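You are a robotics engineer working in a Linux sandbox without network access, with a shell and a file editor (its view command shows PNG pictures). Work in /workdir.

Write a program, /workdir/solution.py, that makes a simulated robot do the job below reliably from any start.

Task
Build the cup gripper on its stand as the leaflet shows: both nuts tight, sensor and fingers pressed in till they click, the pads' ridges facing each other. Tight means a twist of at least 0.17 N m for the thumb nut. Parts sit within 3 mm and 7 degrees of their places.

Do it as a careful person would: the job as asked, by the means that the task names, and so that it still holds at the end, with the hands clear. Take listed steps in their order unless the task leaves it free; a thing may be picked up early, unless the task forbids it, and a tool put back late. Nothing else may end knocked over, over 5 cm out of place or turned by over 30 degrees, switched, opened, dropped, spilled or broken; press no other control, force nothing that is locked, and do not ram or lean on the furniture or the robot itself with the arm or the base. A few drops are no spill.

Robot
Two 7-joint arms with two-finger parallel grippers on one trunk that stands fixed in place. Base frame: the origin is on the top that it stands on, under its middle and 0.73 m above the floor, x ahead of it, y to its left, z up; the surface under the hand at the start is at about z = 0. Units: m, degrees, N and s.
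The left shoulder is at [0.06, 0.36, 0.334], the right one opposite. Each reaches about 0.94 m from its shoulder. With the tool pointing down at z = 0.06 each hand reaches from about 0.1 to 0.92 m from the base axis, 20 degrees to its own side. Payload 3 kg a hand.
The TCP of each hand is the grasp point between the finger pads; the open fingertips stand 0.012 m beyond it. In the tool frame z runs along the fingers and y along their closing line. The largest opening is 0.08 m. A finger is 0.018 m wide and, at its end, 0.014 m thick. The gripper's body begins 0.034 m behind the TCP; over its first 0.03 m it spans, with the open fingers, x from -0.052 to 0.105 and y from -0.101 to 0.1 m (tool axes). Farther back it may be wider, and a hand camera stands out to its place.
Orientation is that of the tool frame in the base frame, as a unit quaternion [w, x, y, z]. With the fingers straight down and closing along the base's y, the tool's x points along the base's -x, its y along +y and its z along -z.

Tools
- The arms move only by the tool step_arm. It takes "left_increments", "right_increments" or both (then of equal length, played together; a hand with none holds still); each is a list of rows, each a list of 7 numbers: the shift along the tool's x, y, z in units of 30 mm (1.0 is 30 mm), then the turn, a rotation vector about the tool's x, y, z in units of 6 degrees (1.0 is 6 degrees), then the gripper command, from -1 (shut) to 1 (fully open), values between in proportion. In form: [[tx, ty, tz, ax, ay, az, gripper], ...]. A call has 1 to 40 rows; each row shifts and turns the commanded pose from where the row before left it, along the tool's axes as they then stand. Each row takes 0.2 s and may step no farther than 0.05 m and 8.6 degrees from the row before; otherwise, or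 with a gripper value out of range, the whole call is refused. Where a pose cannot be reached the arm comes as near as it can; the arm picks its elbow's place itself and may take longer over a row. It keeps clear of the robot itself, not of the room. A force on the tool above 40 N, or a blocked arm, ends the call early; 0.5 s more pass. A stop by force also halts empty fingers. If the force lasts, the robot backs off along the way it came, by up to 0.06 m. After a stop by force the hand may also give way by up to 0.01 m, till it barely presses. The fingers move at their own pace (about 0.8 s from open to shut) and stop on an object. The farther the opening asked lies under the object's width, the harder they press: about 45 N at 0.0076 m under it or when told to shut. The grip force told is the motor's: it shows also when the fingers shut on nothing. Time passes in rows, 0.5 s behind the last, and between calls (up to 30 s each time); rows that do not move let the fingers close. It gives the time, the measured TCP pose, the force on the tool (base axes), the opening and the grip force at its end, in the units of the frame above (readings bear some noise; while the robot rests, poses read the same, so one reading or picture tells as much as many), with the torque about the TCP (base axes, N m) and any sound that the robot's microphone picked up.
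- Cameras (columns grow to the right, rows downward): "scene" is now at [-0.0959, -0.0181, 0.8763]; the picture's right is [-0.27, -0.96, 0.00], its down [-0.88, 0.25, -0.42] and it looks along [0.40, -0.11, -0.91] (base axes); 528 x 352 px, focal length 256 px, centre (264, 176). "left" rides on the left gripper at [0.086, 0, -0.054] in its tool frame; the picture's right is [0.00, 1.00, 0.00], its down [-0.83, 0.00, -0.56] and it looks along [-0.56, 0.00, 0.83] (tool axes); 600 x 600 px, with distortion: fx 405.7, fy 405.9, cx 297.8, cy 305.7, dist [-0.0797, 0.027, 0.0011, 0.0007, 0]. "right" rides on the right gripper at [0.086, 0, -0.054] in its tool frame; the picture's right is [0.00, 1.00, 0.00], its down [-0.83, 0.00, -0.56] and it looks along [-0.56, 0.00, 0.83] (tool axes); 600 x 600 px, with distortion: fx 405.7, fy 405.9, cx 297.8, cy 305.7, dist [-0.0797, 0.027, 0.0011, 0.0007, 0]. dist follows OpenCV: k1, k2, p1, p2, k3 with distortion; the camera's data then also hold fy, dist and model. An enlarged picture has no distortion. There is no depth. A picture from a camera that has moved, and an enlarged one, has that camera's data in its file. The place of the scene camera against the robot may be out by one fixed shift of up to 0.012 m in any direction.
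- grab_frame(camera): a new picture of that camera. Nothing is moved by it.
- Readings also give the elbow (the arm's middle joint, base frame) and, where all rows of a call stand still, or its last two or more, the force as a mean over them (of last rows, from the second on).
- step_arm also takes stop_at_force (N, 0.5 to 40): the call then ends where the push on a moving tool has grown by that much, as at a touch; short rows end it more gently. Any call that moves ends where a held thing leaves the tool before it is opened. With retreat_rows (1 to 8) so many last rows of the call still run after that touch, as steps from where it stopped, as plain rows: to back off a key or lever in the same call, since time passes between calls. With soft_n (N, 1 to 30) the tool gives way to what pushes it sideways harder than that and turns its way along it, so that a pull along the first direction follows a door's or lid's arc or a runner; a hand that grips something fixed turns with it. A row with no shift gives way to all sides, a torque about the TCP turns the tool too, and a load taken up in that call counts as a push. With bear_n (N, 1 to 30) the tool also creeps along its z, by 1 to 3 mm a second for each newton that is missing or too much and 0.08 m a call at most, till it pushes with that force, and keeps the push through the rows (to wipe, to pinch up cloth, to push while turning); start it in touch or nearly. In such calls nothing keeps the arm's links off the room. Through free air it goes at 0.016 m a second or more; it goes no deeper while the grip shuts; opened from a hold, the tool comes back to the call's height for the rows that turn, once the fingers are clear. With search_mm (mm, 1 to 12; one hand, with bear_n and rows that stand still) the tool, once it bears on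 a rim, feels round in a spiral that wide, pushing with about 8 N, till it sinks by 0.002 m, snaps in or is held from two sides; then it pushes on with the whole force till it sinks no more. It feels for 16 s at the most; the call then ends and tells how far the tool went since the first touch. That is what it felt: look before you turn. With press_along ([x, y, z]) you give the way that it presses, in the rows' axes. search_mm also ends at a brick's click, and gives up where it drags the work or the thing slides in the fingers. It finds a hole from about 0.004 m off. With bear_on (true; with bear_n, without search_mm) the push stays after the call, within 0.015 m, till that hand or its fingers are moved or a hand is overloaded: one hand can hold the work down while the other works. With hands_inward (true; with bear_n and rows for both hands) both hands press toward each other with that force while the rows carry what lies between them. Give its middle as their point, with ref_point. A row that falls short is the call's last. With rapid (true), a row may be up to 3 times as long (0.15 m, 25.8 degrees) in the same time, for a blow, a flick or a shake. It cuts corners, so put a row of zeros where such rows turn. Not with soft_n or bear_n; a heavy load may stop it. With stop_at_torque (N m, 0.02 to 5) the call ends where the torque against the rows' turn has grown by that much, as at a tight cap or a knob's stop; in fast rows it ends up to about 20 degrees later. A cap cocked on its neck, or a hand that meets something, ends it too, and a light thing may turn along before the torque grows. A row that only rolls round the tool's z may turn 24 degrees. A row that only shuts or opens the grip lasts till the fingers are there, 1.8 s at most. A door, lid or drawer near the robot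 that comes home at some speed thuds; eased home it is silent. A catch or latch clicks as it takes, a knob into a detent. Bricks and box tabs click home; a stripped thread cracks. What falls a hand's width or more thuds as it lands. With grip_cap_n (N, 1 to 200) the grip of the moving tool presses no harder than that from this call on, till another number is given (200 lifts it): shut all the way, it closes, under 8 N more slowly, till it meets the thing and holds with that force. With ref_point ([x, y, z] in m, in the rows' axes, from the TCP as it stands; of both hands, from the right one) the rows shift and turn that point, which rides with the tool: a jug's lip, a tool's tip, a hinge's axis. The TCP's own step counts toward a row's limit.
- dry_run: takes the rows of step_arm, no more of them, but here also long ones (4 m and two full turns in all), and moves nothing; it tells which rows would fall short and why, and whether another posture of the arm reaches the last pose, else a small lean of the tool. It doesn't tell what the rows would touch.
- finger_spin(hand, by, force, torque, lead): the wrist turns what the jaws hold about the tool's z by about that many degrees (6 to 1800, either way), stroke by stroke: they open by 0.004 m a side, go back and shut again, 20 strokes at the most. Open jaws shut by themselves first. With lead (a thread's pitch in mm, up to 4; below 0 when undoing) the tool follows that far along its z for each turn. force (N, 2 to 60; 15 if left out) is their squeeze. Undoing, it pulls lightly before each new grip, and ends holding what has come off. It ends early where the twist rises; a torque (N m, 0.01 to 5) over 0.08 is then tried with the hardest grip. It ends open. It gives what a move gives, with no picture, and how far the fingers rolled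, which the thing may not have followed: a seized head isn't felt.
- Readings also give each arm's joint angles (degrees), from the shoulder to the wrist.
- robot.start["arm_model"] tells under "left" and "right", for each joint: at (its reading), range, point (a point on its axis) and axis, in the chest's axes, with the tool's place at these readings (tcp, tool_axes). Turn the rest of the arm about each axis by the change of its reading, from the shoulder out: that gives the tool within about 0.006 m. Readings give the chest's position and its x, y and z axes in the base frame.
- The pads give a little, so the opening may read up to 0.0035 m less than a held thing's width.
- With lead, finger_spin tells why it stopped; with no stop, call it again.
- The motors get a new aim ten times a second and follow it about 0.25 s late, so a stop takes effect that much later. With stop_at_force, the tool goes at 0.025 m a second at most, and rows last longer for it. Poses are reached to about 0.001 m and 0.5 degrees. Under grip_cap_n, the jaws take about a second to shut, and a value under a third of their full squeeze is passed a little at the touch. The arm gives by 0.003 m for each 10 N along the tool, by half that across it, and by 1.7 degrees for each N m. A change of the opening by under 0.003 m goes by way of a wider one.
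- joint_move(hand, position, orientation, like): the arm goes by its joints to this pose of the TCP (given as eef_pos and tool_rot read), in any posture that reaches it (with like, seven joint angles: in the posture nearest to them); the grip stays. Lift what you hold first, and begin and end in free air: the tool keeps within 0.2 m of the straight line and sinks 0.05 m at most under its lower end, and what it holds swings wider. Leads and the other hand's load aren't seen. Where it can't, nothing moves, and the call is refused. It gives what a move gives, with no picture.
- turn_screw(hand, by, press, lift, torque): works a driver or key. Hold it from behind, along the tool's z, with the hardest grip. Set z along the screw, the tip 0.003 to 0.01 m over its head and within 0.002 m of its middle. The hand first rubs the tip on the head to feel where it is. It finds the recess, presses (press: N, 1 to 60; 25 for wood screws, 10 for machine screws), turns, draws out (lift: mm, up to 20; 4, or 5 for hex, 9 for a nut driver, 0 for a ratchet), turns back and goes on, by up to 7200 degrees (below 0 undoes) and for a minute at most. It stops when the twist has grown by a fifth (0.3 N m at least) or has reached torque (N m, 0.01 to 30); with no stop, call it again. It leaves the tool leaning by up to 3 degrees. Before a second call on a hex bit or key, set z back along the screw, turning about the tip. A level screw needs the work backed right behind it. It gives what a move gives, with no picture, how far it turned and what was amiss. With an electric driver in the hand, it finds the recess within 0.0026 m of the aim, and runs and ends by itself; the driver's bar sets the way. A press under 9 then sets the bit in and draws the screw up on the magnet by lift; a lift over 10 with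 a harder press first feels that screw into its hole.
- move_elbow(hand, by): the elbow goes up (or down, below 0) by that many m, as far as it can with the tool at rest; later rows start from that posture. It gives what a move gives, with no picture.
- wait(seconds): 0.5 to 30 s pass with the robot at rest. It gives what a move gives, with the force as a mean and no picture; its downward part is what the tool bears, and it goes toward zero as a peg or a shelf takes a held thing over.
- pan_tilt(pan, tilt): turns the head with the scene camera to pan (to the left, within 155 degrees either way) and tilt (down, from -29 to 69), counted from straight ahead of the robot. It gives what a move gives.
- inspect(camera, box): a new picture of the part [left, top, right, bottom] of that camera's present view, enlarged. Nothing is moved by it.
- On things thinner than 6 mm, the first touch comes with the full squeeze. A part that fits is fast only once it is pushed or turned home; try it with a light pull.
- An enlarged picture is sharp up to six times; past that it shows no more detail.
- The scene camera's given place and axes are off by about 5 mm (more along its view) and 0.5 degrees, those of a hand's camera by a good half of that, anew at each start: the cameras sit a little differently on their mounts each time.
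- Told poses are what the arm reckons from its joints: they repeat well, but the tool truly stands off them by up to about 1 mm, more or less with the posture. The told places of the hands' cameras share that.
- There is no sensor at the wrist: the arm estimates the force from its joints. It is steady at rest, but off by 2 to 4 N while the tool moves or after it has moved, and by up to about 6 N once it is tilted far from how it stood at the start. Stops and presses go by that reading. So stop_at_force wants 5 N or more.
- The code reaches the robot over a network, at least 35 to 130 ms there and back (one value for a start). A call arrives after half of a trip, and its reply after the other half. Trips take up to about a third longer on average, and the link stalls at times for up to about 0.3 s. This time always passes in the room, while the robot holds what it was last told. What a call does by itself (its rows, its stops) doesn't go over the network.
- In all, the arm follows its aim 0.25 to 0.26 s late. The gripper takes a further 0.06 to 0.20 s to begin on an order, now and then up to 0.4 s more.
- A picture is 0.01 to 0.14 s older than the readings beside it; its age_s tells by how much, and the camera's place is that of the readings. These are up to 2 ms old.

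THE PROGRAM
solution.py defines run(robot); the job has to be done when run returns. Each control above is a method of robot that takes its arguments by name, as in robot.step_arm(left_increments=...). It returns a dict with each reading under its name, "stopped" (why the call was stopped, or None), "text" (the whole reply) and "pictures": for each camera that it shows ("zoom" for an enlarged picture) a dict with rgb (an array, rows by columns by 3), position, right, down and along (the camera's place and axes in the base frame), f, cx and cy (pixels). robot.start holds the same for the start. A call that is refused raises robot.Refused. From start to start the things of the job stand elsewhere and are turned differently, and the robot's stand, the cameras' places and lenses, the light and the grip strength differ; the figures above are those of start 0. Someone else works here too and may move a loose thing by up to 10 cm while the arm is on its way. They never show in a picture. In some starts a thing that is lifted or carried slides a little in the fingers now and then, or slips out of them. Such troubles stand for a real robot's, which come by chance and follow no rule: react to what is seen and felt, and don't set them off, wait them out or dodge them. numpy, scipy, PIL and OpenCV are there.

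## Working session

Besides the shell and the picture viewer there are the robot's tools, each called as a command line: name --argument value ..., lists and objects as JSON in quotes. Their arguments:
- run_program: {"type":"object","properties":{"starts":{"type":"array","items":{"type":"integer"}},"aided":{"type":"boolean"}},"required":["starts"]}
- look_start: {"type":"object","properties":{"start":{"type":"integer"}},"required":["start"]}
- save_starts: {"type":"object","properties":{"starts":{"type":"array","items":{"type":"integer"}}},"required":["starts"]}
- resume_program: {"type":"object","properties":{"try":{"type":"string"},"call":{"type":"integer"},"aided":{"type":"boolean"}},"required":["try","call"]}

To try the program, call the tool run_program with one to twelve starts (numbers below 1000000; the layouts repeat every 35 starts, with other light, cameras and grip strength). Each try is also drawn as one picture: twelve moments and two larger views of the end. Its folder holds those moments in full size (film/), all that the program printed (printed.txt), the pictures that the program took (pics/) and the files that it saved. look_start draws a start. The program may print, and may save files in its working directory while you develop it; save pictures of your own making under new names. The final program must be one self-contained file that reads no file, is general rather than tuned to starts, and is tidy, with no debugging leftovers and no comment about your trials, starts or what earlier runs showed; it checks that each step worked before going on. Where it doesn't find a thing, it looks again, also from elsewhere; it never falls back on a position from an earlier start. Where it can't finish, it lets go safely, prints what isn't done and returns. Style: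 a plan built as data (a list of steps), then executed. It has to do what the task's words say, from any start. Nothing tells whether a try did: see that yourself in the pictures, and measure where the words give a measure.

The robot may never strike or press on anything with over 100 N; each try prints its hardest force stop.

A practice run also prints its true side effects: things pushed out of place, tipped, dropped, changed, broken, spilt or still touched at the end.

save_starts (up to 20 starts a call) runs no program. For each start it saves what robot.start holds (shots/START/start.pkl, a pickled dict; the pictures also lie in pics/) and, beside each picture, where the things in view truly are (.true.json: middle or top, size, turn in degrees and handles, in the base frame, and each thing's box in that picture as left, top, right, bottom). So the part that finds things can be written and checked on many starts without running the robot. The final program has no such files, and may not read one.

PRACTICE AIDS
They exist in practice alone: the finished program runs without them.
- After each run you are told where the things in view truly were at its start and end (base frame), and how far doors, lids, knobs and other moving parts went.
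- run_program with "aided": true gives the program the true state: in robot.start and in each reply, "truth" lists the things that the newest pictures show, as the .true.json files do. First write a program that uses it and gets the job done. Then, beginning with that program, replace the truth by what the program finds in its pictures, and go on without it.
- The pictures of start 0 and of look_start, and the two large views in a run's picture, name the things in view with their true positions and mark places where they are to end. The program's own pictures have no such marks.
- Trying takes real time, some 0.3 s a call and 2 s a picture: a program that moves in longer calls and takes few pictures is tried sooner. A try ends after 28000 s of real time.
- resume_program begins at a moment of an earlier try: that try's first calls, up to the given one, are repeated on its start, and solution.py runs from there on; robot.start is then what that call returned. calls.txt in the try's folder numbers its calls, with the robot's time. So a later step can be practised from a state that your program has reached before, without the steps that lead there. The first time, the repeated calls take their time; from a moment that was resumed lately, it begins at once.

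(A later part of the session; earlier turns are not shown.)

```bash
cd /workdir; grep -v '  #' runs/029_start68/log.txt | cut -c1-210 | awk '$1>560' | grep -v 'checkpoint\|  load\| miss' | head -120
```

```text
 561   lowered [-0.27  0.33  1.16] [-2.8  1.2  1. ]
 567   seat [-0.16 -0.11  0.39 -0.   -0.02  0.04] 0.79 stand [-0.33 -0.07  0.13 -0.   -0.02 -0.01]
 567 grasp left stop(469,249,120|0.66) [469 249 16 yaw -149 tilt 0] 0 26.0 60
 580   close 0.92 [ 0.07  0.14 -0.23  0.    0.   -0.16] 0.87
 582   took shut [ 0.31  0.41 -0.   -0.    0.   -1.18] w 11.2 bias [-0.02  0.03 -0.04  0.77  0.01  0.01] 0.83
 586   put stop(530,-90,122|0.60) [-0. -0.  1.  0.] [530 -89 16 yaw -146 tilt 0]
 601 grasp left stop(530,-90,122|0.60) [528 -87 24 yaw -57 tilt 0] 0 34.0 57
 613   close 0.86 [-0.14 -0.08 -0.32  0.   -0.    0.07] 0.87
 615   took shut [-0.23  0.19  0.    0.   -0.    0.08] w 19.5 bias [ 0.26 -0.    0.09 -0.03 -0.43 -0.02] 0.84
 617   fitting [72.  0. 88. -0.] 0.0 15
 625   aim stand [360.05 149.98  -0.04  89.76] base [ 0.19  0.01 -0.19]
 628   entered [-0.35 -0.05  6.05] [-1.9  0.9 -0.4]
 629   lowered [-0.15 -0.05  0.65] [-1.7 -0.1 -0.9]
 635   seat [-0.62  0.03  0.9   0.01 -0.02  0.24] 0.52 stand [-0.3   0.15 -0.22 -0.05  0.06  0.16]
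 635 grasp left cover(452,369,87|0.53) [452 369 14 yaw -92 tilt 0] 0 66.0 56
 645   close 0.96 [ 0.01 -0.02 -0.04 -0.   -0.    0.01] 0.96
 647   took shut [-0.14 -0.03  0.02 -0.   -0.   -0.15] w 51.8 bias [ 0.16 -0.01 -0.08 -0.04 -0.24  0.01] 0.96
 650   fitting [  0.   0.  99. 180.] 0.0 8
 657   aim stand [359.92 150.09   0.03  89.9 ] base [-0.01 -0.05  0.01]
 660   entered [ 0.4   0.51 11.07] [-1.7 -1.  -0.1]
 662   lowered [0.5  0.51 1.07] [-0.1 -1.7 -1.7]
 668   seat [-0.43  0.45 -0.27  0.   -0.05 -0.22] 0.85 stand [ 0.09  0.06  0.04 -0.01  0.05  0.04]
 668 grasp left nut(500,0,0|0.51) [500 0 17 yaw -105 tilt 0] 0 36.0 54
 678   close 0.83 [ 0.02  0.27  0.3  -0.    0.   -0.  ] 0.96
 680   took shut [-0.01 -0.03  0.01 -0.   -0.   -0.  ] w 22.0 bias [ 0.02 -0.07  0.08 -0.88  0.17 -0.  ] 0.95
 683   fitting [-20.   0. 109. -75.] 0.0 8
 690   aim stand [360.18 150.04  -0.16  89.89] base [ 0.   -0.18 -0.11]
 692    stop left stopped in row 4 (left hand): the force on the tool changed by as much as was asked; the commanded pose now li [ 0.32 -0.29 -3.95  0.26 -0.17  0.11]
 692   lowered [-0.29  0.3   4.95] [-1.2 -0.9 -1.6]
 807    EXTRA finger_spin {'fingers rolled': 0.0, 'strokes': 2}
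 807   spin the twist at the wrist rose to the torque asked for 0.0
 819   seat [ 0.09 -0.04 -0.03  0.04 -0.03  0.  ] 0.82 stand [-0.16 -0.05  0.08 -0.    0.02  0.04]
 819 grasp left nut(510,107,0|0.54) [510 107 17 yaw -14 tilt 0] 0 36.0 56
 830   close 0.83 [-0.19  0.04  0.18 -0.   -0.    0.  ] 0.92
 833   took shut [-0.1  -0.08  0.01 -0.   -0.    0.  ] w 21.7 bias [ 0.01 -0.01  0.21 -0.27 -1.08 -0.  ] 0.93
 835   fitting [  20.    0.  109. -165.] 0.0 13
 843   aim stand [359.87 150.02  -0.35  89.85] base [-0.15 -0.   -0.04]
 846    stop left stopped in row 4 (left hand): the force on the tool changed by as much as was asked; the commanded pose now li [ 0.69 -0.1  -3.98 -0.04  0.04  0.3 ]
 846   lowered [-0.09  0.66  4.99] [-2.2 -0.6  0.7]
 961    EXTRA finger_spin {'fingers rolled': 17.0, 'strokes': 2}
 961   spin the twist at the wrist rose to the torque asked for 17.0
 973   seat [0.18 0.02 0.32 0.   0.03 0.  ] 0.81 stand [-0.03  0.29 -0.02  0.01  0.03  0.02]
 997    EXTRA finger_spin {'fingers rolled': 0.0, 'strokes': 2}
 997   spin the twist at the wrist rose to the torque asked for 0.0
1007 grasp left sensor(226,90,0|0.79) [226 90 25 yaw -120 tilt 0] 0 28.0 71
1016   close 0.84 [ 0.01 -0.04 -0.06  0.    0.    0.  ] 0.82
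1018   took shut [ 0.08  0.19  0.01  0.   -0.   -0.  ] w 13.0 bias [ 0.14  0.22  0.07  0.21 -0.17 -0.  ] 0.8
1021   fitting [  0.   0. 100. -60.] 0.0 9
1030   put sensor(500,0,0|0.60) [ 0. -0.  1.  0.] [504 8 31 yaw -120 tilt -10]
1043 grasp left sensor(500,0,0|0.60) [500 0 33 yaw -120 tilt 0] 0 28.0 53
1052   close 0.84 [-0.12 -0.04 -0.3   0.   -0.    0.  ] 0.78
1054   took shut [ 0.52  1.03  0.01  0.   -0.    0.  ] w 13.0 bias [ 0.25  0.42  0.1   0.55 -0.33 -0.  ] 0.81
1056   fitting [  0.   0. 100. -60.] 0.0 8
1063   aim stand [360.01 150.03  -0.02  89.91] base [-0.07 -0.04  0.11]
1066   entered [-0.19 -0.14  3.76] [-1.5 -0.2  0. ]
1067    EXTRA step_arm {'heard': 'snap'}
1067   lowered [-0.09  0.66  0.46] [ 0.9  2.  -1.7]
1073   seat [ 0.49 -0.04  0.06 -0.06  0.08 -0.  ] 0.8 stand [ 0.01  0.1  -0.07  0.01  0.03  0.01]
1073 grasp left finger(416,-179,95|0.39) [416 -179 59 yaw -84 tilt 0] 0 36.0 53
1083   close 0.75 [-0.27  0.03 -0.31  0.    0.   -0.03] 0.84
1086   took shut [-0.17  0.05 -0.03 -0.    0.    0.09] w 21.4 bias [-0.41 -0.02 -0.1  -0.05  0.25 -0.05] 0.75
1089   fitting [-50.   0.  95.   0.] 0.0 3
1097   aim stand [360.18 150.22   0.13  89.99] base [-0.27 -0.13  0.15]
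1100   entered [ 0.19  0.01 10.27] [-2.1 -1.   0. ]
1102   lowered [0.19 0.01 1.07] [-1.4  0.6  2.1]
1105    EXTRA step_arm {'heard': 'snap'}
1105    bore 10 [ 0.32 -0.39 -0.64] [-4.1 -1.9  9.3] 
1111   seat [-0.02 -0.59 -0.06  0.2  -0.05  0.03] 0.87 stand [-0.1   0.22 -0.18  0.02 -0.04 -0.  ]
1111 grasp left finger(402,-56,97|0.62) [402 -56 60 yaw -82 tilt 0] 0 36.0 53
1120   close 0.8 [-0.23 -0.03 -0.26 -0.    0.   -0.02] 0.83
1122   took shut [-0.07  0.05 -0.02 -0.    0.   -0.09] w 21.4 bias [-0.27 -0.04 -0.08 -0.05  0.15 -0.01] 0.72
1126   fitting [50.  0. 95. -0.] 0.0 13
1133   aim stand [360.24 150.03  -0.3   89.86] base [ 0.05 -0.24  0.05]
1135   entered [ 0.33 -0.63 14.  ] [-3.7  1.3 10.7]
1137    stop left stopped in row 5 (left hand): the force on the tool changed by as much as was asked; the commanded pose now li [ -0.58   0.21 -13.91  -0.09   0.03  -0.15]
1137   lowered [ 0.23 -0.73 14.2 ] [-1.6  1.   4.1]
1143    EXTRA step_arm {'the left tool went since the first touch': [-0.0002, -0.0027, -0.0136], 'heard': 'snap'}
1143    bore 10 [  0.1  -2.1 -13.7] [-1.9 -1.5  0.7] 
1143   searched [ 0.33 -2.83  0.5 ] [-1.9 -1.5  0.7]
1149   seat [ 0.92 -0.18 -0.59 -0.11  0.02  0.79] 0.5 stand [-0.41  0.42 -0.15  0.02  0.07  0.07]
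1149 grasp left pad(322,-42,145|0.74) [322 -42 23 yaw -34 tilt 0] 0 45.0 56
1160   close 0.8 [-0.04 -0.05  0.19 -0.    0.   -0.31] 0.81
1162   took shut [-1.36  0.23  0.03  0.   -0.   -0.52] w 30.7 bias [ 0.36  0.02  0.28 -0.04  0.09 -0.11] 0.84
1165   fitting [-50.   0. 137.   0.] 0.0 3
1172   aim stand [360.2  150.26  -0.17  89.93] base [0.03 0.03 0.19]
1175   entered [ 0.42  0.5  25.11] [-2.6 -1.1  0.1]
1177   lowered [ 0.32 -0.1   1.31] [-1.7 -1.5  2.8]
1180    bore 8 [ 0.39 -0.46  0.5 ] [-3.3  0.3  8. ] 
1185   seat [ 0.43 -0.98  0.05  0.22  0.14  0.58] 0.87 stand [-0.12  0.16 -0.05  0.01 -0.02 -0.05]
1185 grasp left pad(536,-183,-76|0.61) [536 -183 23 yaw -76 tilt 0] 0 45.0 54
1196   close 0.83 [ 0.13 -0.   -0.15  0.   -0.   -0.06] 0.81
1199   took shut [ 0.91 -0.15 -0.02  0.    0.   -0.65] w 30.7 bias [ 0.41  0.08 -0.43  0.01  0.36  0.11] 0.85
1201   fitting [ 50.   0. 137. 180.] 0.0 13
1210   aim stand [360.13 149.97  -0.23  89.93] base [ 0.4   0.1  -0.03]
1212   entered [ 0.63 -0.43 31.  ] [-2.7  2.6 11.1]
1213    stop left stopped in row 3 (left hand): the force on the tool changed by as much as was asked; the commanded pose now li [ -1.36   0.4  -30.78   0.    -0.17   0.09]
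1213   lowered [ 0.43 -0.83 31.1 ] [-0.4 -0.8  2.8]
1230    EXTRA step_arm {'the left tool went since the first touch': [0.0011, -0.0014, 0.0]}
1230    bore 10 [ 1.4 -0.7 -0.3] [-0.7  3.5  6.6] 
1230   searched [ 1.83 -1.53 30.8 ] [-0.7  3.5  6.6]
1230 SETBACK not lowered
1231   fitting [ 50.   0. 137. 180.] 0.0 14
1237   aim stand [359.89 149.79  -0.12  89.92] base [0.49 0.26 0.11]
1241    stop left stopped in row 5 (left hand): the force on the tool changed by as much as was asked; the commanded pose now li [-0.95  0.34 -5.81  0.03 -0.25 -0.67]
1241   lowered [ 0.36 -0.85 30.83] [-2.2  0.1  1.4]
1258    EXTRA step_arm {'the left tool went since the first touch': [-0.0005, 0.0025, 0.0]}
1258    bore 10 [-0.1  2.8 -0.1] [-4.8 -2.3  6.7] 
1258   searched [ 0.26  1.95 30.73] [-4.8 -2.3  6.7]
1258 SETBACK not lowered
1259   fitting [ 50.   0. 137. 180.] 0.0 14
1265   aim stand [359.99 149.88  -0.07  89.84] base [-0.33 -0.14 -0.12]
1268    stop left stopped in row 5 (left hand): the force on the tool changed by as much as was asked; the commanded pose now li [-0.55  0.69 -5.85  0.11  0.18  0.99]
1268   lowered [ 0.7  -0.45 30.86] [-0.8  1.   2.9]
1275    EXTRA step_arm {'the left tool went since the first touch': [0.0, -0.0034, -0.0299]}
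1275    bore 10 [ -0.1  -3.1 -30. ] [-1.8  0.4  1.8] 
1275   searched [ 0.6  -3.55  0.86] [-1.8  0.4  1.8]
1278    bore 8 [ 0.2 -0.5  0. ] [-3.8  1.7  8.3] 
1283   seat [ 0.03  0.45  1.    0.05  0.34 -0.68] 0.58 stand [-0.03  0.14 -0.18  0.04 -0.    0.09]
1291 end 1004
```

```bash
cd /workdir && grep 'slide\|finger\|stop' runs/029_start68/truth.txt | cut -c1-100 | tail -42
```

```text
 547 end stop [460. 437.  18.] 129.0 0
 548 end stop [460. 437.  87.] 129.0 0
 551 end stop [415.  76. 140.] 90.0 0
 554 end stop [361.  77. 126.] 90.0 0
 555 end stop [361.  77. 116.] 90.0 0
 557 end stop [361.  77. 111.] 90.0 1
 559 end stop [360.  77. 104.] 90.0 1
 561 toothed slide [360. 133.  99.] -89.0 0
 561 end stop [360.  77. 100.] 90.0 1
 563 toothed slide [360. 162.  99.] 91.0 0
 583 end stop [468. 247.  18.] -56.0 0
 585 end stop [468. 247.  88.] -56.0 0
 590 end stop [530. -90.  87.] -56.0 1
 591 end stop [531. -90.  88.] -56.0 1
 594 end stop [531. -90.  29.] -56.0 1
 595 end stop [531. -90.  17.] -56.0 1
 597 end stop [531. -90.  11.] -56.0 1
 617 end stop [531. -91.  88.] -56.0 0
 621 end stop [416. 223. 139.] -90.0 0
 623 end stop [361. 222. 126.] -90.0 0
 624 end stop [360. 222. 116.] -90.0 0
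 626 end stop [360. 222. 111.] -90.0 1
 628 end stop [360. 222. 105.] -90.0 1
 629 end stop [360. 222.  99.] -90.0 1
 632 end stop [360. 221.  99.] -90.0 0
1088 gripper finger [ 417. -181.   82.] -84.0 0
1089 gripper finger [ 416. -181.  151.] -84.0 0
1092 gripper finger [415. 101. 178.] -90.0 0
1095 gripper finger [360. 101. 164.] -90.0 0
1096 gripper finger [360. 101. 153.] -90.0 0
1098 gripper finger [361. 101. 149.] -89.0 0
1100 gripper finger [361. 101. 142.] -89.0 0
1102 gripper finger [361. 100. 133.] -89.0 0
1124 gripper finger [404. -57.  82.] -83.0 0
1126 gripper finger [403. -58. 153.] -83.0 0
1128 gripper finger [415. 201. 178.] -90.0 0
1129 gripper finger [414. 201. 177.] -90.0 0
1131 gripper finger [360. 200. 164.] -90.0 1
1132 gripper finger [360. 201. 153.] -90.0 1
1134 gripper finger [361. 200. 149.] -90.0 1
1135 gripper finger [361. 200. 146.] -90.0 1
1143 gripper finger [361. 197. 132.] -90.0 0
```

View /workdir/runs/029_start68/film.png

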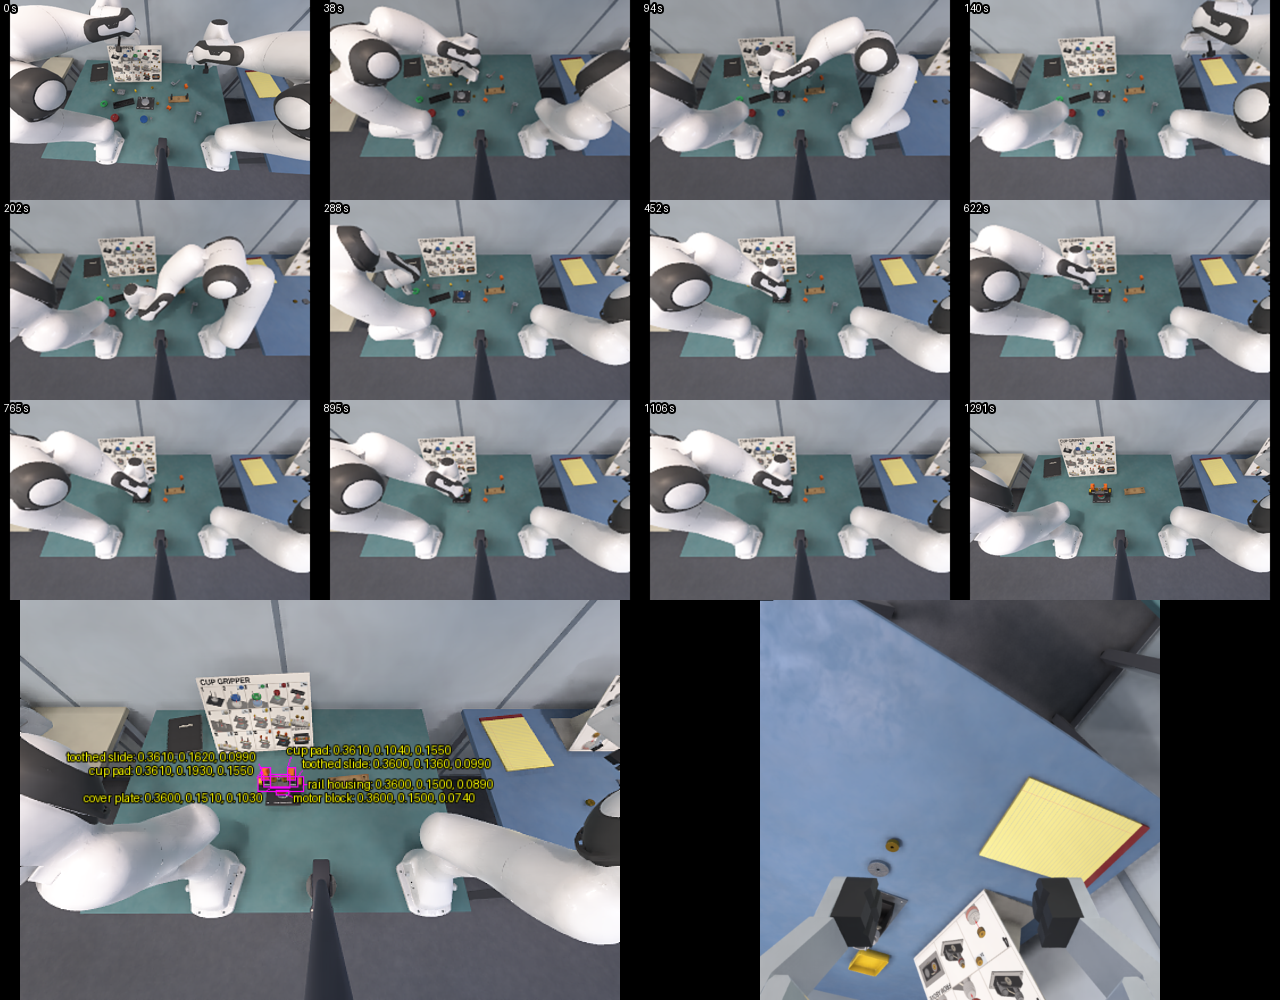

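```bash
cd /workdir && grep -v '  #' runs/029_start68/log.txt | cut -c1-230 | awk '$1<=567' | grep -v 'checkpoint\|  load' | tail -75; grep 'slide' runs/029_start68/truth.txt | cut -c1-100 | tail -22
```

```text
 223    miss [ 0.17  0.39 -0.09]
 225   entered [-0.03 -0.11 82.31] [-0.2  0.1  0. ]
 228   lowered [ 0.67 -0.11 39.81] [-0.9 -2.6  1.2]
 234   seat [-0.09 -0.48 -0.02 -0.18 -0.14  0.27] 0.97 stand [-0.25  0.13  0.24  0.01  0.01 -0.02]
 234 grasp left ring(335,485,67|0.52) [336 486 16 yaw 7 tilt 12] 0 72.0 97
 256   close 0.9 [ 0.   -0.   -0.01  0.    0.   -0.  ] 0.11
 256 SETBACK the ring is not between the fingers
 281   located ring(410,533,65|0.70) [-0.   0.   1.  -0.3] 3 [334.98 486.99   0.   334.98 486.99 135.  ] 3
 281 grasp left ring(410,533,65|2.00) [410 533 14 yaw -69 tilt 0] 0 72.0 57
 294   close 0.9 [ 0.04  0.05  0.32  0.   -0.    0.08] 0.98
 296   took shut [-0.19 -0.11 -0.04  0.   -0.    0.19] w 57.0 bias [-0.08 -0.06 -0.12  0.19  0.08 -0.05] 0.98
 299   fitting [ 0.  0. 40.  0.] 27.0 62
 307   aim stand [359.86 149.9   -0.06  89.98] base [ 0.04 -0.    0.01]
 308    miss [ 0.29  0.17 -0.28]
 310   entered [ 0.29  0.07 69.62] [-2.6  0.5 -0.6]
 312   lowered [-0.21  0.27 26.42] [-0.8  0.4 -0.5]
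 318   seat [ 0.18  0.66  0.59 -0.07  0.08  0.29] 0.94 stand [-0.03 -0.07  0.04  0.04 -0.03 -0.  ]
 318 grasp right motor(217,366,169|0.84) [219 366 34 yaw -175 tilt -21] 0 72.0 127
 356   close 0.98 [-0.11  0.01  0.13 -0.    0.   -0.05] 0.97
 358   took shut [-0.05 -0.1  -0.02 -0.   -0.   -0.26] w 57.3 bias [ 0.05 -0.04 -0.02 -0.14 -0.04  0.01] 0.96
 361   fitting [ 0.  0. 50.  0.] 3.0 32
 369   aim stand [360.64 150.02  -0.09  90.  ] base [-0.03 -0.12 -0.01]
 370    miss [ 0.37  0.2  -0.  ]
 372   entered [ 0.37  0.2  60.3 ] [-2.4 -2.2  0.3]
 375   lowered [0.17 0.8  3.6 ] [-0.7 -1.1 -0.3]
 381   seat [ 0.4  -0.42  0.29 -0.11 -0.05  0.27] 0.94 stand [ 0.07 -0.05  0.2  -0.04 -0.02  0.01]
 381 grasp right rail(346,325,109|0.57) [346 325 15 yaw 109 tilt 0] 0 66.0 54
 392   close 0.75 [-0.11  0.01  0.05  0.   -0.    0.  ] 0.6
 395   took shut [ 0.72 -0.17  0.04 -0.    0.   -0.07] w 51.8 bias [ 0.04 -0.06  0.17 -0.07 -0.1  -0.03] 0.64
 397   fitting [ 0.  0. 80.  0.] 0.0 0
 404   aim stand [360.46 150.19   0.01  90.08] base [-0.17  0.15  0.22]
 405    miss [-0.1   0.36  0.29]
 407   entered [-0.4   0.36 30.39] [ 0.3 -0.2  0.2]
 409   lowered [-0.3   0.06  0.39] [-0.7 -0.9  0.9]
 415   seat [-0.34  0.1  -0.66  0.04 -0.11  0.52] 0.61 stand [-0.33 -0.07  0.05  0.   -0.02 -0.05]
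 415 grasp left pinion(519,482,20|0.67) [519 482 17 yaw 95 tilt 0] 0 30.0 80
 436   close 1.2 [ 0.15  0.12 -0.19  0.   -0.   -0.59] 0.7
 439   took shut [ 0.64 -0.06 -0.    0.01 -0.    6.16] w 15.2 bias [-0.01 -0.05  0.05 -0.04 -0.02  0.16] 0.72
 441   fitting [ 0.  0. 88. 96.] 6.0 21
 453   aim stand [360.29 149.93  -0.13  89.97] base [-0.31  0.2   0.  ]
 454    miss [ 0.17  0.32 -0.3 ]
 455   entered [-0.03 -0.08  8.3 ] [-6.6  1.3  7.8]
 455   lowered [-0.03 -0.08  8.3 ] [-6.6  1.3  7.8]
 461    EXTRA step_arm {'the left tool went since the first touch': [-0.0007, 0.0011, -0.0029]}
 461    bore 10 [-0.63  0.82 -0.7 ] [-2.6 -0.3  2. ] 
 461   searched [-0.63  0.82  5.6 ] [-2.6 -0.3  2. ]
 466   seat [-0.21 -0.15 -0.3   0.01 -0.02 -0.  ] 0.55 stand [-0.01  0.03 -0.16 -0.02  0.01 -0.16]
 466 grasp left slide(288,-269,163|0.49) [288 -269 24 yaw -16 tilt 0] 0 52.0 56
 478   close 0.74 [-0.05  0.06 -0.04 -0.    0.   -0.01] 0.77
 480   took shut [-0.21 -0.19 -0.01 -0.    0.    0.04] w 38.1 bias [-0.1  -0.03  0.07 -0.05  0.57 -0.08] 0.67
 483   fitting [-50.   0.  88.   0.] 0.0 3
 491   aim stand [360.19 150.31  -0.14  89.88] base [-0.   -0.03 -0.18]
 492    miss [-0.34 -0.06  0.8 ]
 493   entered [0.36 0.14 6.4 ] [-3.5 -2.  -1.2]
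 494   lowered [-0.04  0.24  0.3 ] [-3.1  0.1 -0.2]
 500   seat [ 0.1  -0.31  0.74 -0.01  0.22  0.6 ] 0.74 stand [-0.05 -0.01 -0.05 -0.06 -0.   -0.01]
 500 grasp left slide(557,-73,-38|0.63) [557 -73 24 yaw -38 tilt 0] 0 52.0 59
 511   close 0.72 [ 0.16 -0.04 -0.26  0.   -0.    0.02] 0.68
 513   took shut [-0.51 -0.04 -0.01  0.    0.   -0.22] w 38.1 bias [ 0.02  0.01 -0.09  0.03 -0.02 -0.02] 0.61
 516   fitting [ 50.   0.  88. 180.] 0.0 13
 524   aim stand [360.12 149.59  -0.05  89.77] base [ 0.1   0.03 -0.28]
 525    miss [ 0.   -0.16  0.11]
 526   entered [-0.2  -0.06  6.11] [-1.5 -2.1 -1.3]
 528   lowered [ 0.2  -0.26  0.51] [-1.6  0.5 -0.9]
 533   seat [ 0.47 -0.03  1.34 -0.04  0.    0.03] 0.61 stand [ 0.09  0.25 -0.37  0.03  0.01  0.02]
 533 grasp left stop(459,438,130|0.80) [461 436 24 yaw -49 tilt 0] 0 34.0 63
 544   close 0.84 [ 0.07 -0.05 -0.01  0.   -0.   -0.08] 0.72
 546   took shut [ 0.08  0.09 -0.   -0.   -0.    0.15] w 19.5 bias [-0.04  0.02 -0.03 -0.   -0.    0.01] 0.88
 548   fitting [-72.   0.  88.   0.] 0.0 0
 556   aim stand [360.13 150.26   0.03  89.88] base [ 0.04 -0.02 -0.22]
 557    miss [ 0.23  0.63 -0.34]
 559   entered [-0.47  0.93  6.06] [-2.  -0.3 -0.5]
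 561   lowered [-0.27  0.33  1.16] [-2.8  1.2  1. ]
 567   seat [-0.16 -0.11  0.39 -0.   -0.02  0.04] 0.79 stand [-0.33 -0.07  0.13 -0.   -0.02 -0.01]
 567 grasp left stop(469,249,120|0.66) [469 249 16 yaw -149 tilt 0] 0 26.0 60
   0 toothed slide [ 255. -261.   11.] -16.0 0
   0 toothed slide [583. -95.  11.] 141.0 0
 481 toothed slide [ 255. -260.   17.] -16.0 0
 483 toothed slide [ 256. -261.   87.] -16.0 0
 486 toothed slide [414. 134. 139.] -90.0 0
 487 toothed slide [415. 134. 139.] -90.0 0
 488 toothed slide [360. 133. 126.] -90.0 0
 489 toothed slide [360. 134. 117.] -90.0 0
 492 toothed slide [359. 134. 113.] -89.0 1
 493 toothed slide [360. 134. 105.] -89.0 1
 494 toothed slide [360. 134.  99.] -89.0 1
 514 toothed slide [583. -95.  17.] 141.0 0
 516 toothed slide [583. -95.  87.] 141.0 0
 519 toothed slide [415. 165. 139.] 90.0 0
 521 toothed slide [360. 164. 126.] 90.0 0
 523 toothed slide [360. 164. 116.] 90.0 0
 525 toothed slide [360. 164. 112.] 90.0 0
 526 toothed slide [360. 164. 105.] 90.0 0
 528 toothed slide [360. 164.  99.] 90.0 0
 561 toothed slide [360. 133.  99.] -89.0 0
 563 toothed slide [360. 162.  99.] 91.0 0
```

```bash
cd /workdir && grep -v '  #' runs/029_start57/log.txt | cut -c1-260 | grep -v 'checkpoint\|  load\| miss\|entered\|aim stand\|fitting\|  close\|took\|lowered\| seat ' | head -150
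```

```text
  10    EXTRA grab_frame {'taken': ''}
  46 cal left 5 [-0.77 -0.31 -2.17 -0.01 -0.3   0.34 -2.31  0.38  0.12 -0.03  0.02 -0.46] 13.1
 125 cal right 5 [ 0.94 -3.1   2.97 -0.06 -0.11 -0.03 -0.91 -0.35  0.02  0.01  0.03 -0.08] 9.7
 154 leaflet [637.66 -21.84] [ 1.39 -0.05  0.83  0.   -0.55 -0.  ]
 154 found rail(384,245,109|0.71) holder(373,-157,108|0.44) sensor(212,-294,0|0.69) motor(255,294,89|0.81) slide(298,-289,-81|0.52) notebook(659,519,101|0.47) cover(380,465,163|0.75) slide(231,154,-29|0.69) pad(243,-126,49|0.58) disc(135,27,17|0.72) pad(269,1,
 154 grasp right disc(135,27,17|0.72) [135 27 14 yaw 62 tilt 0] 0 72.0 59
 186    stop right stopped in row 4 (right hand): the held thing left the tool; the commanded pose is now the measured one [ 0.59 -0.24 -0.26  0.06 -0.1  -0.4 ]
 186 SETBACK the disc did not come up
 225   located disc(131,30,-168|0.71) [-0.   0.   1.  -0.3] 3 [136.23  27.48   0.   136.23  27.48 135.  ] 3
 225 grasp left disc(131,30,-168|2.00) [131 30 14 yaw 146 tilt 0] 0 72.0 67
 269 grasp right ring(81,137,91|0.57) [82 137 17 yaw -13 tilt 24] 0 72.0 105
 307   put ring(290,-210,-144|0.60) [-0.  -0.   1.  -0.3] [289 -208 17 yaw 110 tilt 23]
 321    stop right stopped in row 8 (right hand): the force on the tool changed by as much as was asked; the commanded pose now l [ 0.45  0.5  -0.9  -0.09  0.28  0.07]
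 325 grasp right ring(290,-210,-144|0.60) [290 -209 15 yaw 35 tilt 12] 0 72.0 83
 365 grasp right motor(255,294,89|0.81) [255 294 32 yaw 149 tilt 0] 0 72.0 74
 403 grasp right rail(384,245,109|0.71) [384 245 15 yaw 109 tilt 0] 0 66.0 54
 412 grasp right rail(440,212,107|0.58) [440 212 15 yaw 107 tilt 0] 0 66.0 54
 448 grasp right pinion(477,256,-3|0.45) [477 256 17 yaw 86 tilt 0] 0 30.0 53
 483 grasp right slide(231,154,-29|0.69) [231 154 24 yaw -29 tilt 0] 0 52.0 59
 522 grasp left slide(299,-289,-81|0.59) [299 -289 24 yaw -81 tilt 0] 0 52.0 78
 575 grasp left stop(438,375,105|0.72) [438 373 24 yaw -74 tilt 0] 0 34.0 60
 611 grasp left stop(622,260,-132|0.84) [625 263 27 yaw 47 tilt 36] 0 34.0 103
 637   put stop(560,270,-129|0.60) [0. 0. 1. 0.] [562 273 27 yaw 49 tilt 36]
 645    stop left stopped in row 8 (left hand): the force on the tool changed by as much as was asked; the commanded pose now li [ 0.75  0.52 -0.66 -0.38  0.4  -0.03]
 649 grasp left stop(560,270,-129|0.60) [558 268 24 yaw 50 tilt 0] 0 34.0 57
 667   put stop(530,270,170|0.60) [-0. -0.  1.  0.] [527 270 24 yaw -10 tilt 0]
 667   put stop(530,270,140|0.60) [-0. -0.  1.  0.] [527 272 24 yaw -40 tilt 0]
 667   put stop(530,270,80|0.60) [-0. -0.  1.  0.] [530 272 24 yaw -100 tilt 0]
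 667   put stop(500,270,-99|0.60) [-0. -0.  1.  0.] [499 267 24 yaw 79 tilt 0]
 681    stop left stopped in row 8 (left hand): the force on the tool changed by as much as was asked; the commanded pose now li [-0.27  0.13 -1.06  0.16  0.07 -0.15]
 685 grasp right stop(500,270,-99|0.60) [500 272 24 yaw 80 tilt 0] 0 34.0 79
 732 grasp left cover(379,463,163|0.47) [379 463 14 yaw -16 tilt 0] 0 66.0 89
 778 grasp right nut(519,-307,0|0.46) [519 -307 17 yaw -75 tilt 0] 0 36.0 74
 806    EXTRA step_arm {'heard': 'thud'}
 806    stop right stopped in row 9 (right hand): the held thing left the tool; the commanded pose is now the measured one [ 226.9  -187.57    7.52   -0.21    0.    119.33]
 806 SETBACK the right hand was stopped on its way
 822   located nut(513,-269,-107|0.33) [0.01 0.08 1.   2.41] 3 [ 492.58 -197.62    0.    492.58 -197.62  135.  ] 37
 851   located nut(513,-269,176|0.33) [-0.05  0.1   0.99  2.92] 3 [ 580.15 -118.46    0.    557.54 -238.27  135.  ] 54
 873   located nut(574,-105,-103|0.08) [ 0.01  0.68 -0.73 72.08] 2 [ 635.58  -33.15    0.    509.9  -179.77  135.  ] 33
 888    stop left stopped in row 32 (left hand): the force on the tool passed its limit at 41 N (the readings are from after the [  72.47 -300.4   -33.31    3.22    4.96  -65.54]
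 939 grasp right nut(513,-269,0|0.48) [513 -269 17 yaw 29 tilt 0] 0 36.0 55
1091    EXTRA finger_spin {'fingers rolled': 50.0, 'strokes': 2}
1091   spin None 50.0
1111    EXTRA finger_spin {'fingers rolled': 1.0, 'strokes': 2}
1111   spin the twist at the wrist rose to the torque asked for 1.0
1124 grasp right nut(273,54,0|0.50) [272 54 18 yaw 29 tilt -12] 0 27.0 131
1139 grasp right nut(272,55,0|0.61) [271 55 18 yaw -30 tilt -12] 0 27.0 128
1176   put nut(290,240,-59|0.60) [-0.  0.  1.  0.] [289 240 18 yaw -90 tilt -12]
1197 grasp right nut(290,240,-59|0.60) [290 240 17 yaw -104 tilt 0] 0 36.0 54
1343    EXTRA finger_spin {'fingers rolled': 1.0, 'strokes': 2}
1343   spin the twist at the wrist rose to the torque asked for 1.0
1381    EXTRA finger_spin {'fingers rolled': 1.0, 'strokes': 2}
1381   spin the twist at the wrist rose to the torque asked for 1.0
1392 grasp right sensor(212,-295,0|0.66) [214 -294 35 yaw 29 tilt 36] 0 28.0 108
1424    EXTRA step_arm {'heard': 'snap'}
1431 grasp right finger(353,-99,107|0.58) [353 -99 60 yaw 107 tilt 0] 0 36.0 59
1452   put finger(290,240,30|0.60) [ 0. -0.  1.  0.] [281 235 41 yaw 30 tilt 40]
1457   put finger(290,240,30|0.60) [ 0. -0.  1.  0.] [281 235 38 yaw 30 tilt 33]
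1469 grasp right finger(290,240,30|0.60) [290 240 47 yaw 30 tilt 0] 0 36.0 54
1472 SETBACK the finger is no longer where it was
1526   located finger(232,206,-102|0.29) [ 0.99 -0.12  0.1  10.17] 3 [290. 240.   0. 290. 240. 135.] 3
1577   located finger(242,212,-141|0.37) [ 0.32 -0.47  0.82 11.85] 3 [255.83 221.22   0.   210.16 179.38 135.  ] 3
1577 grasp right finger(396,-220,119|0.45) [396 -220 59 yaw 119 tilt 0] 0 36.0 62
1586 grasp right finger(393,-216,108|0.49) [393 -216 60 yaw 108 tilt 0] 0 36.0 62
1589 SETBACK the finger is not as it seemed
1618   located finger(393,-217,108|0.65) [-0.01  0.    1.   11.84] 3 [ 394.14 -216.9     0.    394.14 -216.9   135.  ] 13
1618 grasp right finger(393,-217,108|2.00) [393 -216 59 yaw 108 tilt 0] 0 36.0 62
1655    EXTRA step_arm {'heard': 'snap'}
1655    bore 10 [ 0.28  0.21 -0.44] [-1.5  0.4  9.3] 
1732    dry right hand would fall short: row 37 (row 37: the arm would meet the other arm; short by 0.009 m and 1.0 degrees; no clear posture reaches the last pose from here; it does with the tool turned by [1.0, 15.0, 0.0] degrees about the base axes)
1732    dry right hand would fall short: row 40 (row 40: the arm would meet the other arm; short by 0.007 m and 0.0 degrees; no clear posture reaches the last pose from here; it does with the tool turned by [1.0, 15.0, 0.0] degrees about the base axes)
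1732    dry right hand would fall short: row 40 (row 40: the arm would meet the other arm; short by 0.007 m and 0.0 degrees; no clear posture reaches the last pose from here; it does with the tool turned by [1.0, 15.0, 0.0] degrees about the base axes)
1732    dry right hand would fall short: row 40 (row 40: the arm would meet the other arm; short by 0.007 m and 0.0 degrees; no clear posture reaches the last pose from here; it does with the tool turned by [1.0, 15.0, 0.0] degrees about the base axes)
1748   located finger(276,233,-62|0.28) [-0.44  0.35  0.82  0.75] 3 [254.31 226.76   0.   257.9  134.65 135.  ] 3
1776   located finger(550,-119,-134|0.37) [-0.09 -0.25 -0.96 79.5 ] 3 [ 580.85  -82.5     0.    513.6  -183.22  135.  ] 25
1822   located finger(553,-138,1|0.13) [-0.  0.  1.  0.] 3 [ 623.3  -183.16    0.    532.52 -198.34  135.  ] 15
1863   located finger(551,-137,-176|0.15) [-0.  0.  1.  0.] 3 [ 582.07 -172.97    0.    514.46 -246.47  135.  ] 14
1954   located finger(547,-123,-114|0.28) [-0.12 -0.24 -0.96 81.37] 3 [ 572.48 -132.85    0.    534.06   -8.15  135.  ] 25
1995   located finger(558,-128,-88|0.14) [0. 0. 1. 0.] 3 [ 635.53 -212.8     0.    515.65 -153.77  135.  ] 14
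2033   located finger(562,-195,14|0.28) [ 0.62 -0.25 -0.74 89.86] 3 [ 575.52 -183.46    0.    535.16 -202.27  135.  ] 14
2070   located finger(224,203,-54|0.44) [ 0.98 -0.19 -0.02  8.08] 3 [275.32 232.35   0.   283.94 208.62 135.  ] 3
2070 grasp right finger(224,203,-54|2.00) [267 227 16 yaw -150 tilt -21] 0 36.0 111
2091   put finger(560,300,179|0.60) [-0.  0.  1.  0.] [549 299 48 yaw 179 tilt 71]
2091   put finger(560,330,179|0.60) [-0.  0.  1.  0.] [549 329 48 yaw 179 tilt 71]
2110 grasp left finger(560,330,179|0.60) [560 330 48 yaw 89 tilt 0] 0 22.0 74
2110 grasp left finger(560,330,179|0.60) [560 330 48 yaw 89 tilt 0] 0 22.0 74
2110 grasp left finger(560,330,179|0.60) [560 330 48 yaw 89 tilt 0] 0 22.0 74
2110 grasp left finger(560,330,179|0.60) [560 330 48 yaw 89 tilt 0] 0 22.0 74
2110 grasp left finger(560,330,179|0.60) [560 330 48 yaw 89 tilt 0] 0 22.0 74
2110 grasp left finger(560,330,179|0.60) [560 330 48 yaw 89 tilt 0] 0 22.0 74
2110 grasp left finger(560,330,179|0.60) [560 330 48 yaw 89 tilt 0] 0 22.0 74
2110 grasp left finger(560,330,179|0.60) [560 330 48 yaw 89 tilt 0] 0 22.0 74
2110 grasp left finger(560,330,179|0.60) [560 330 48 yaw 89 tilt 0] 0 22.0 74
2110 grasp left finger(560,330,179|0.60) [560 330 48 yaw 89 tilt 0] 0 22.0 74
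2110 grasp left finger(560,330,179|0.60) [560 330 48 yaw 89 tilt 0] 0 22.0 74
2110 grasp left finger(560,330,179|0.60) [560 330 48 yaw 89 tilt 0] 0 22.0 74
2110 grasp left finger(560,330,179|0.60) [560 330 48 yaw 89 tilt 0] 0 22.0 74
2110 grasp left finger(560,330,179|0.60) [560 330 48 yaw 89 tilt 0] 0 22.0 74
2110 grasp left finger(560,330,179|0.60) [560 330 48 yaw 89 tilt 0] 0 22.0 74
2110 grasp left finger(560,330,179|0.60) [560 330 48 yaw 89 tilt 0] 0 22.0 74
2110 SETBACK no way to take the part was found
2119 grasp left finger(560,330,179|0.60) [560 330 48 yaw 89 tilt 0] 0 22.0 74
2123    EXTRA step_arm {'the right forearm leant on something, up to 8 N': '', 'heard': 'pop'}
2123    stop right stopped in row 11 (right hand): the force on the tool passed its limit at 46 N (the readings are from after th [-343.76  -27.27 -121.54   50.17  -17.34  -55.29]
2123 SETBACK the right hand was stopped on its way
2123 grasp left finger(560,330,179|0.60) [560 330 48 yaw 89 tilt 0] 0 22.0 74
2168    EXTRA step_arm {'heard': 'thud, thud'}
2168    stop left stopped in row 26 (left hand): the held thing left the tool; the commanded pose is now the measured one [133.67  -2.93 -56.83  -0.2   -0.6  -97.06]
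2168 SETBACK the left hand was stopped on its way
2184   located finger(651,409,113|0.03) [-0. -0.  1.  0.] 3 [536.75 178.34   0.   536.75 178.34 135.  ] 11
2212   located finger(347,215,93|0.70) [-0.01  1.   -0.07 16.53] 3 [374.79 208.17   0.   405.44 257.68 135.  ] 6
2212 grasp left finger(347,215,93|2.00) [396 218 16 yaw -176 tilt -21] 0 22.0 79
2234   put finger(440,240,3|0.60) [ 0. -0.  1.  0.] [439 243 49 yaw 92 tilt 71]
2253 grasp left finger(440,240,3|0.60) [440 240 48 yaw -176 tilt 0] 0 36.0 59
2293    EXTRA step_arm {'heard': 'snap'}
2299 grasp left pad(244,-126,53|0.78) [244 -126 23 yaw -126 tilt 0] 0 45.0 54
2331    bore 8 [ 0.57 -0.98  0.51] [-2.4  1.6  8.5] 
2336 grasp right pad(268,1,139|0.73) [265 3 25 yaw 49 tilt -12] 0 38.0 111
2369   put pad(230,-116,-95|0.60) [ 0. -0.  1.  0.] [232 -118 25 yaw 171 tilt -11]
2382    stop right stopped in row 8 (right hand): the force on the tool changed by as much as was asked; the commanded pose now l [ 0.64  0.24 -1.41 -0.51  0.15 -0.96]
2385 grasp left pad(230,-116,-95|0.60) [230 -116 23 yaw -95 tilt 0] 0 45.0 78
2434    EXTRA step_arm {'heard': 'snap'}
2434    stop left stopped in row 5 (left hand): the force on the tool changed by as much as was asked; the commanded pose now li [ 0.15  0.24 -5.82  0.19  0.27 -0.39]
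2451    EXTRA step_arm {'the left tool went since the first touch': [-0.0005, 0.0011, -0.0001]}
2451    bore 10 [-0.4  0.9 -0.2] [-1.8 -1.4  8.1] 
2451   searched [-0.14  1.05 30.62] [-1.8 -1.4  8.1]
2462    stop left stopped in row 5 (left hand): the force on the tool changed by as much as was asked; the commanded pose now li [-0.32  0.18 -5.85 -0.09  0.02  0.69]
2479    EXTRA step_arm {'the left tool went since the first touch': [0.0012, -0.0014, 0.0]}
2479    bore 10 [ 1.3 -1.5 -0.2] [-1.3  3.8  7.2] 
2479   searched [ 1.5  -1.81 30.65] [-1.3  3.8  7.2]
2490    stop left stopped in row 5 (left hand): the force on the tool changed by as much as was asked; the commanded pose now li [-0.28  0.5  -5.71 -0.04 -0.15 -0.53]
2499    EXTRA step_arm {'the left tool went since the first touch': [-0.0003, -0.0008, -0.0297]}
2499    bore 10 [ -0.2  -1.1 -29.9] [-1.8 -1.3  1.1] 
2499   searched [ 0.32 -1.38  0.81] [-1.8 -1.3  1.1]
2502    bore 8 [ 0.7 -0.6 -0.1] [-3.4  0.3  7.7] 
2515 end 1707
```

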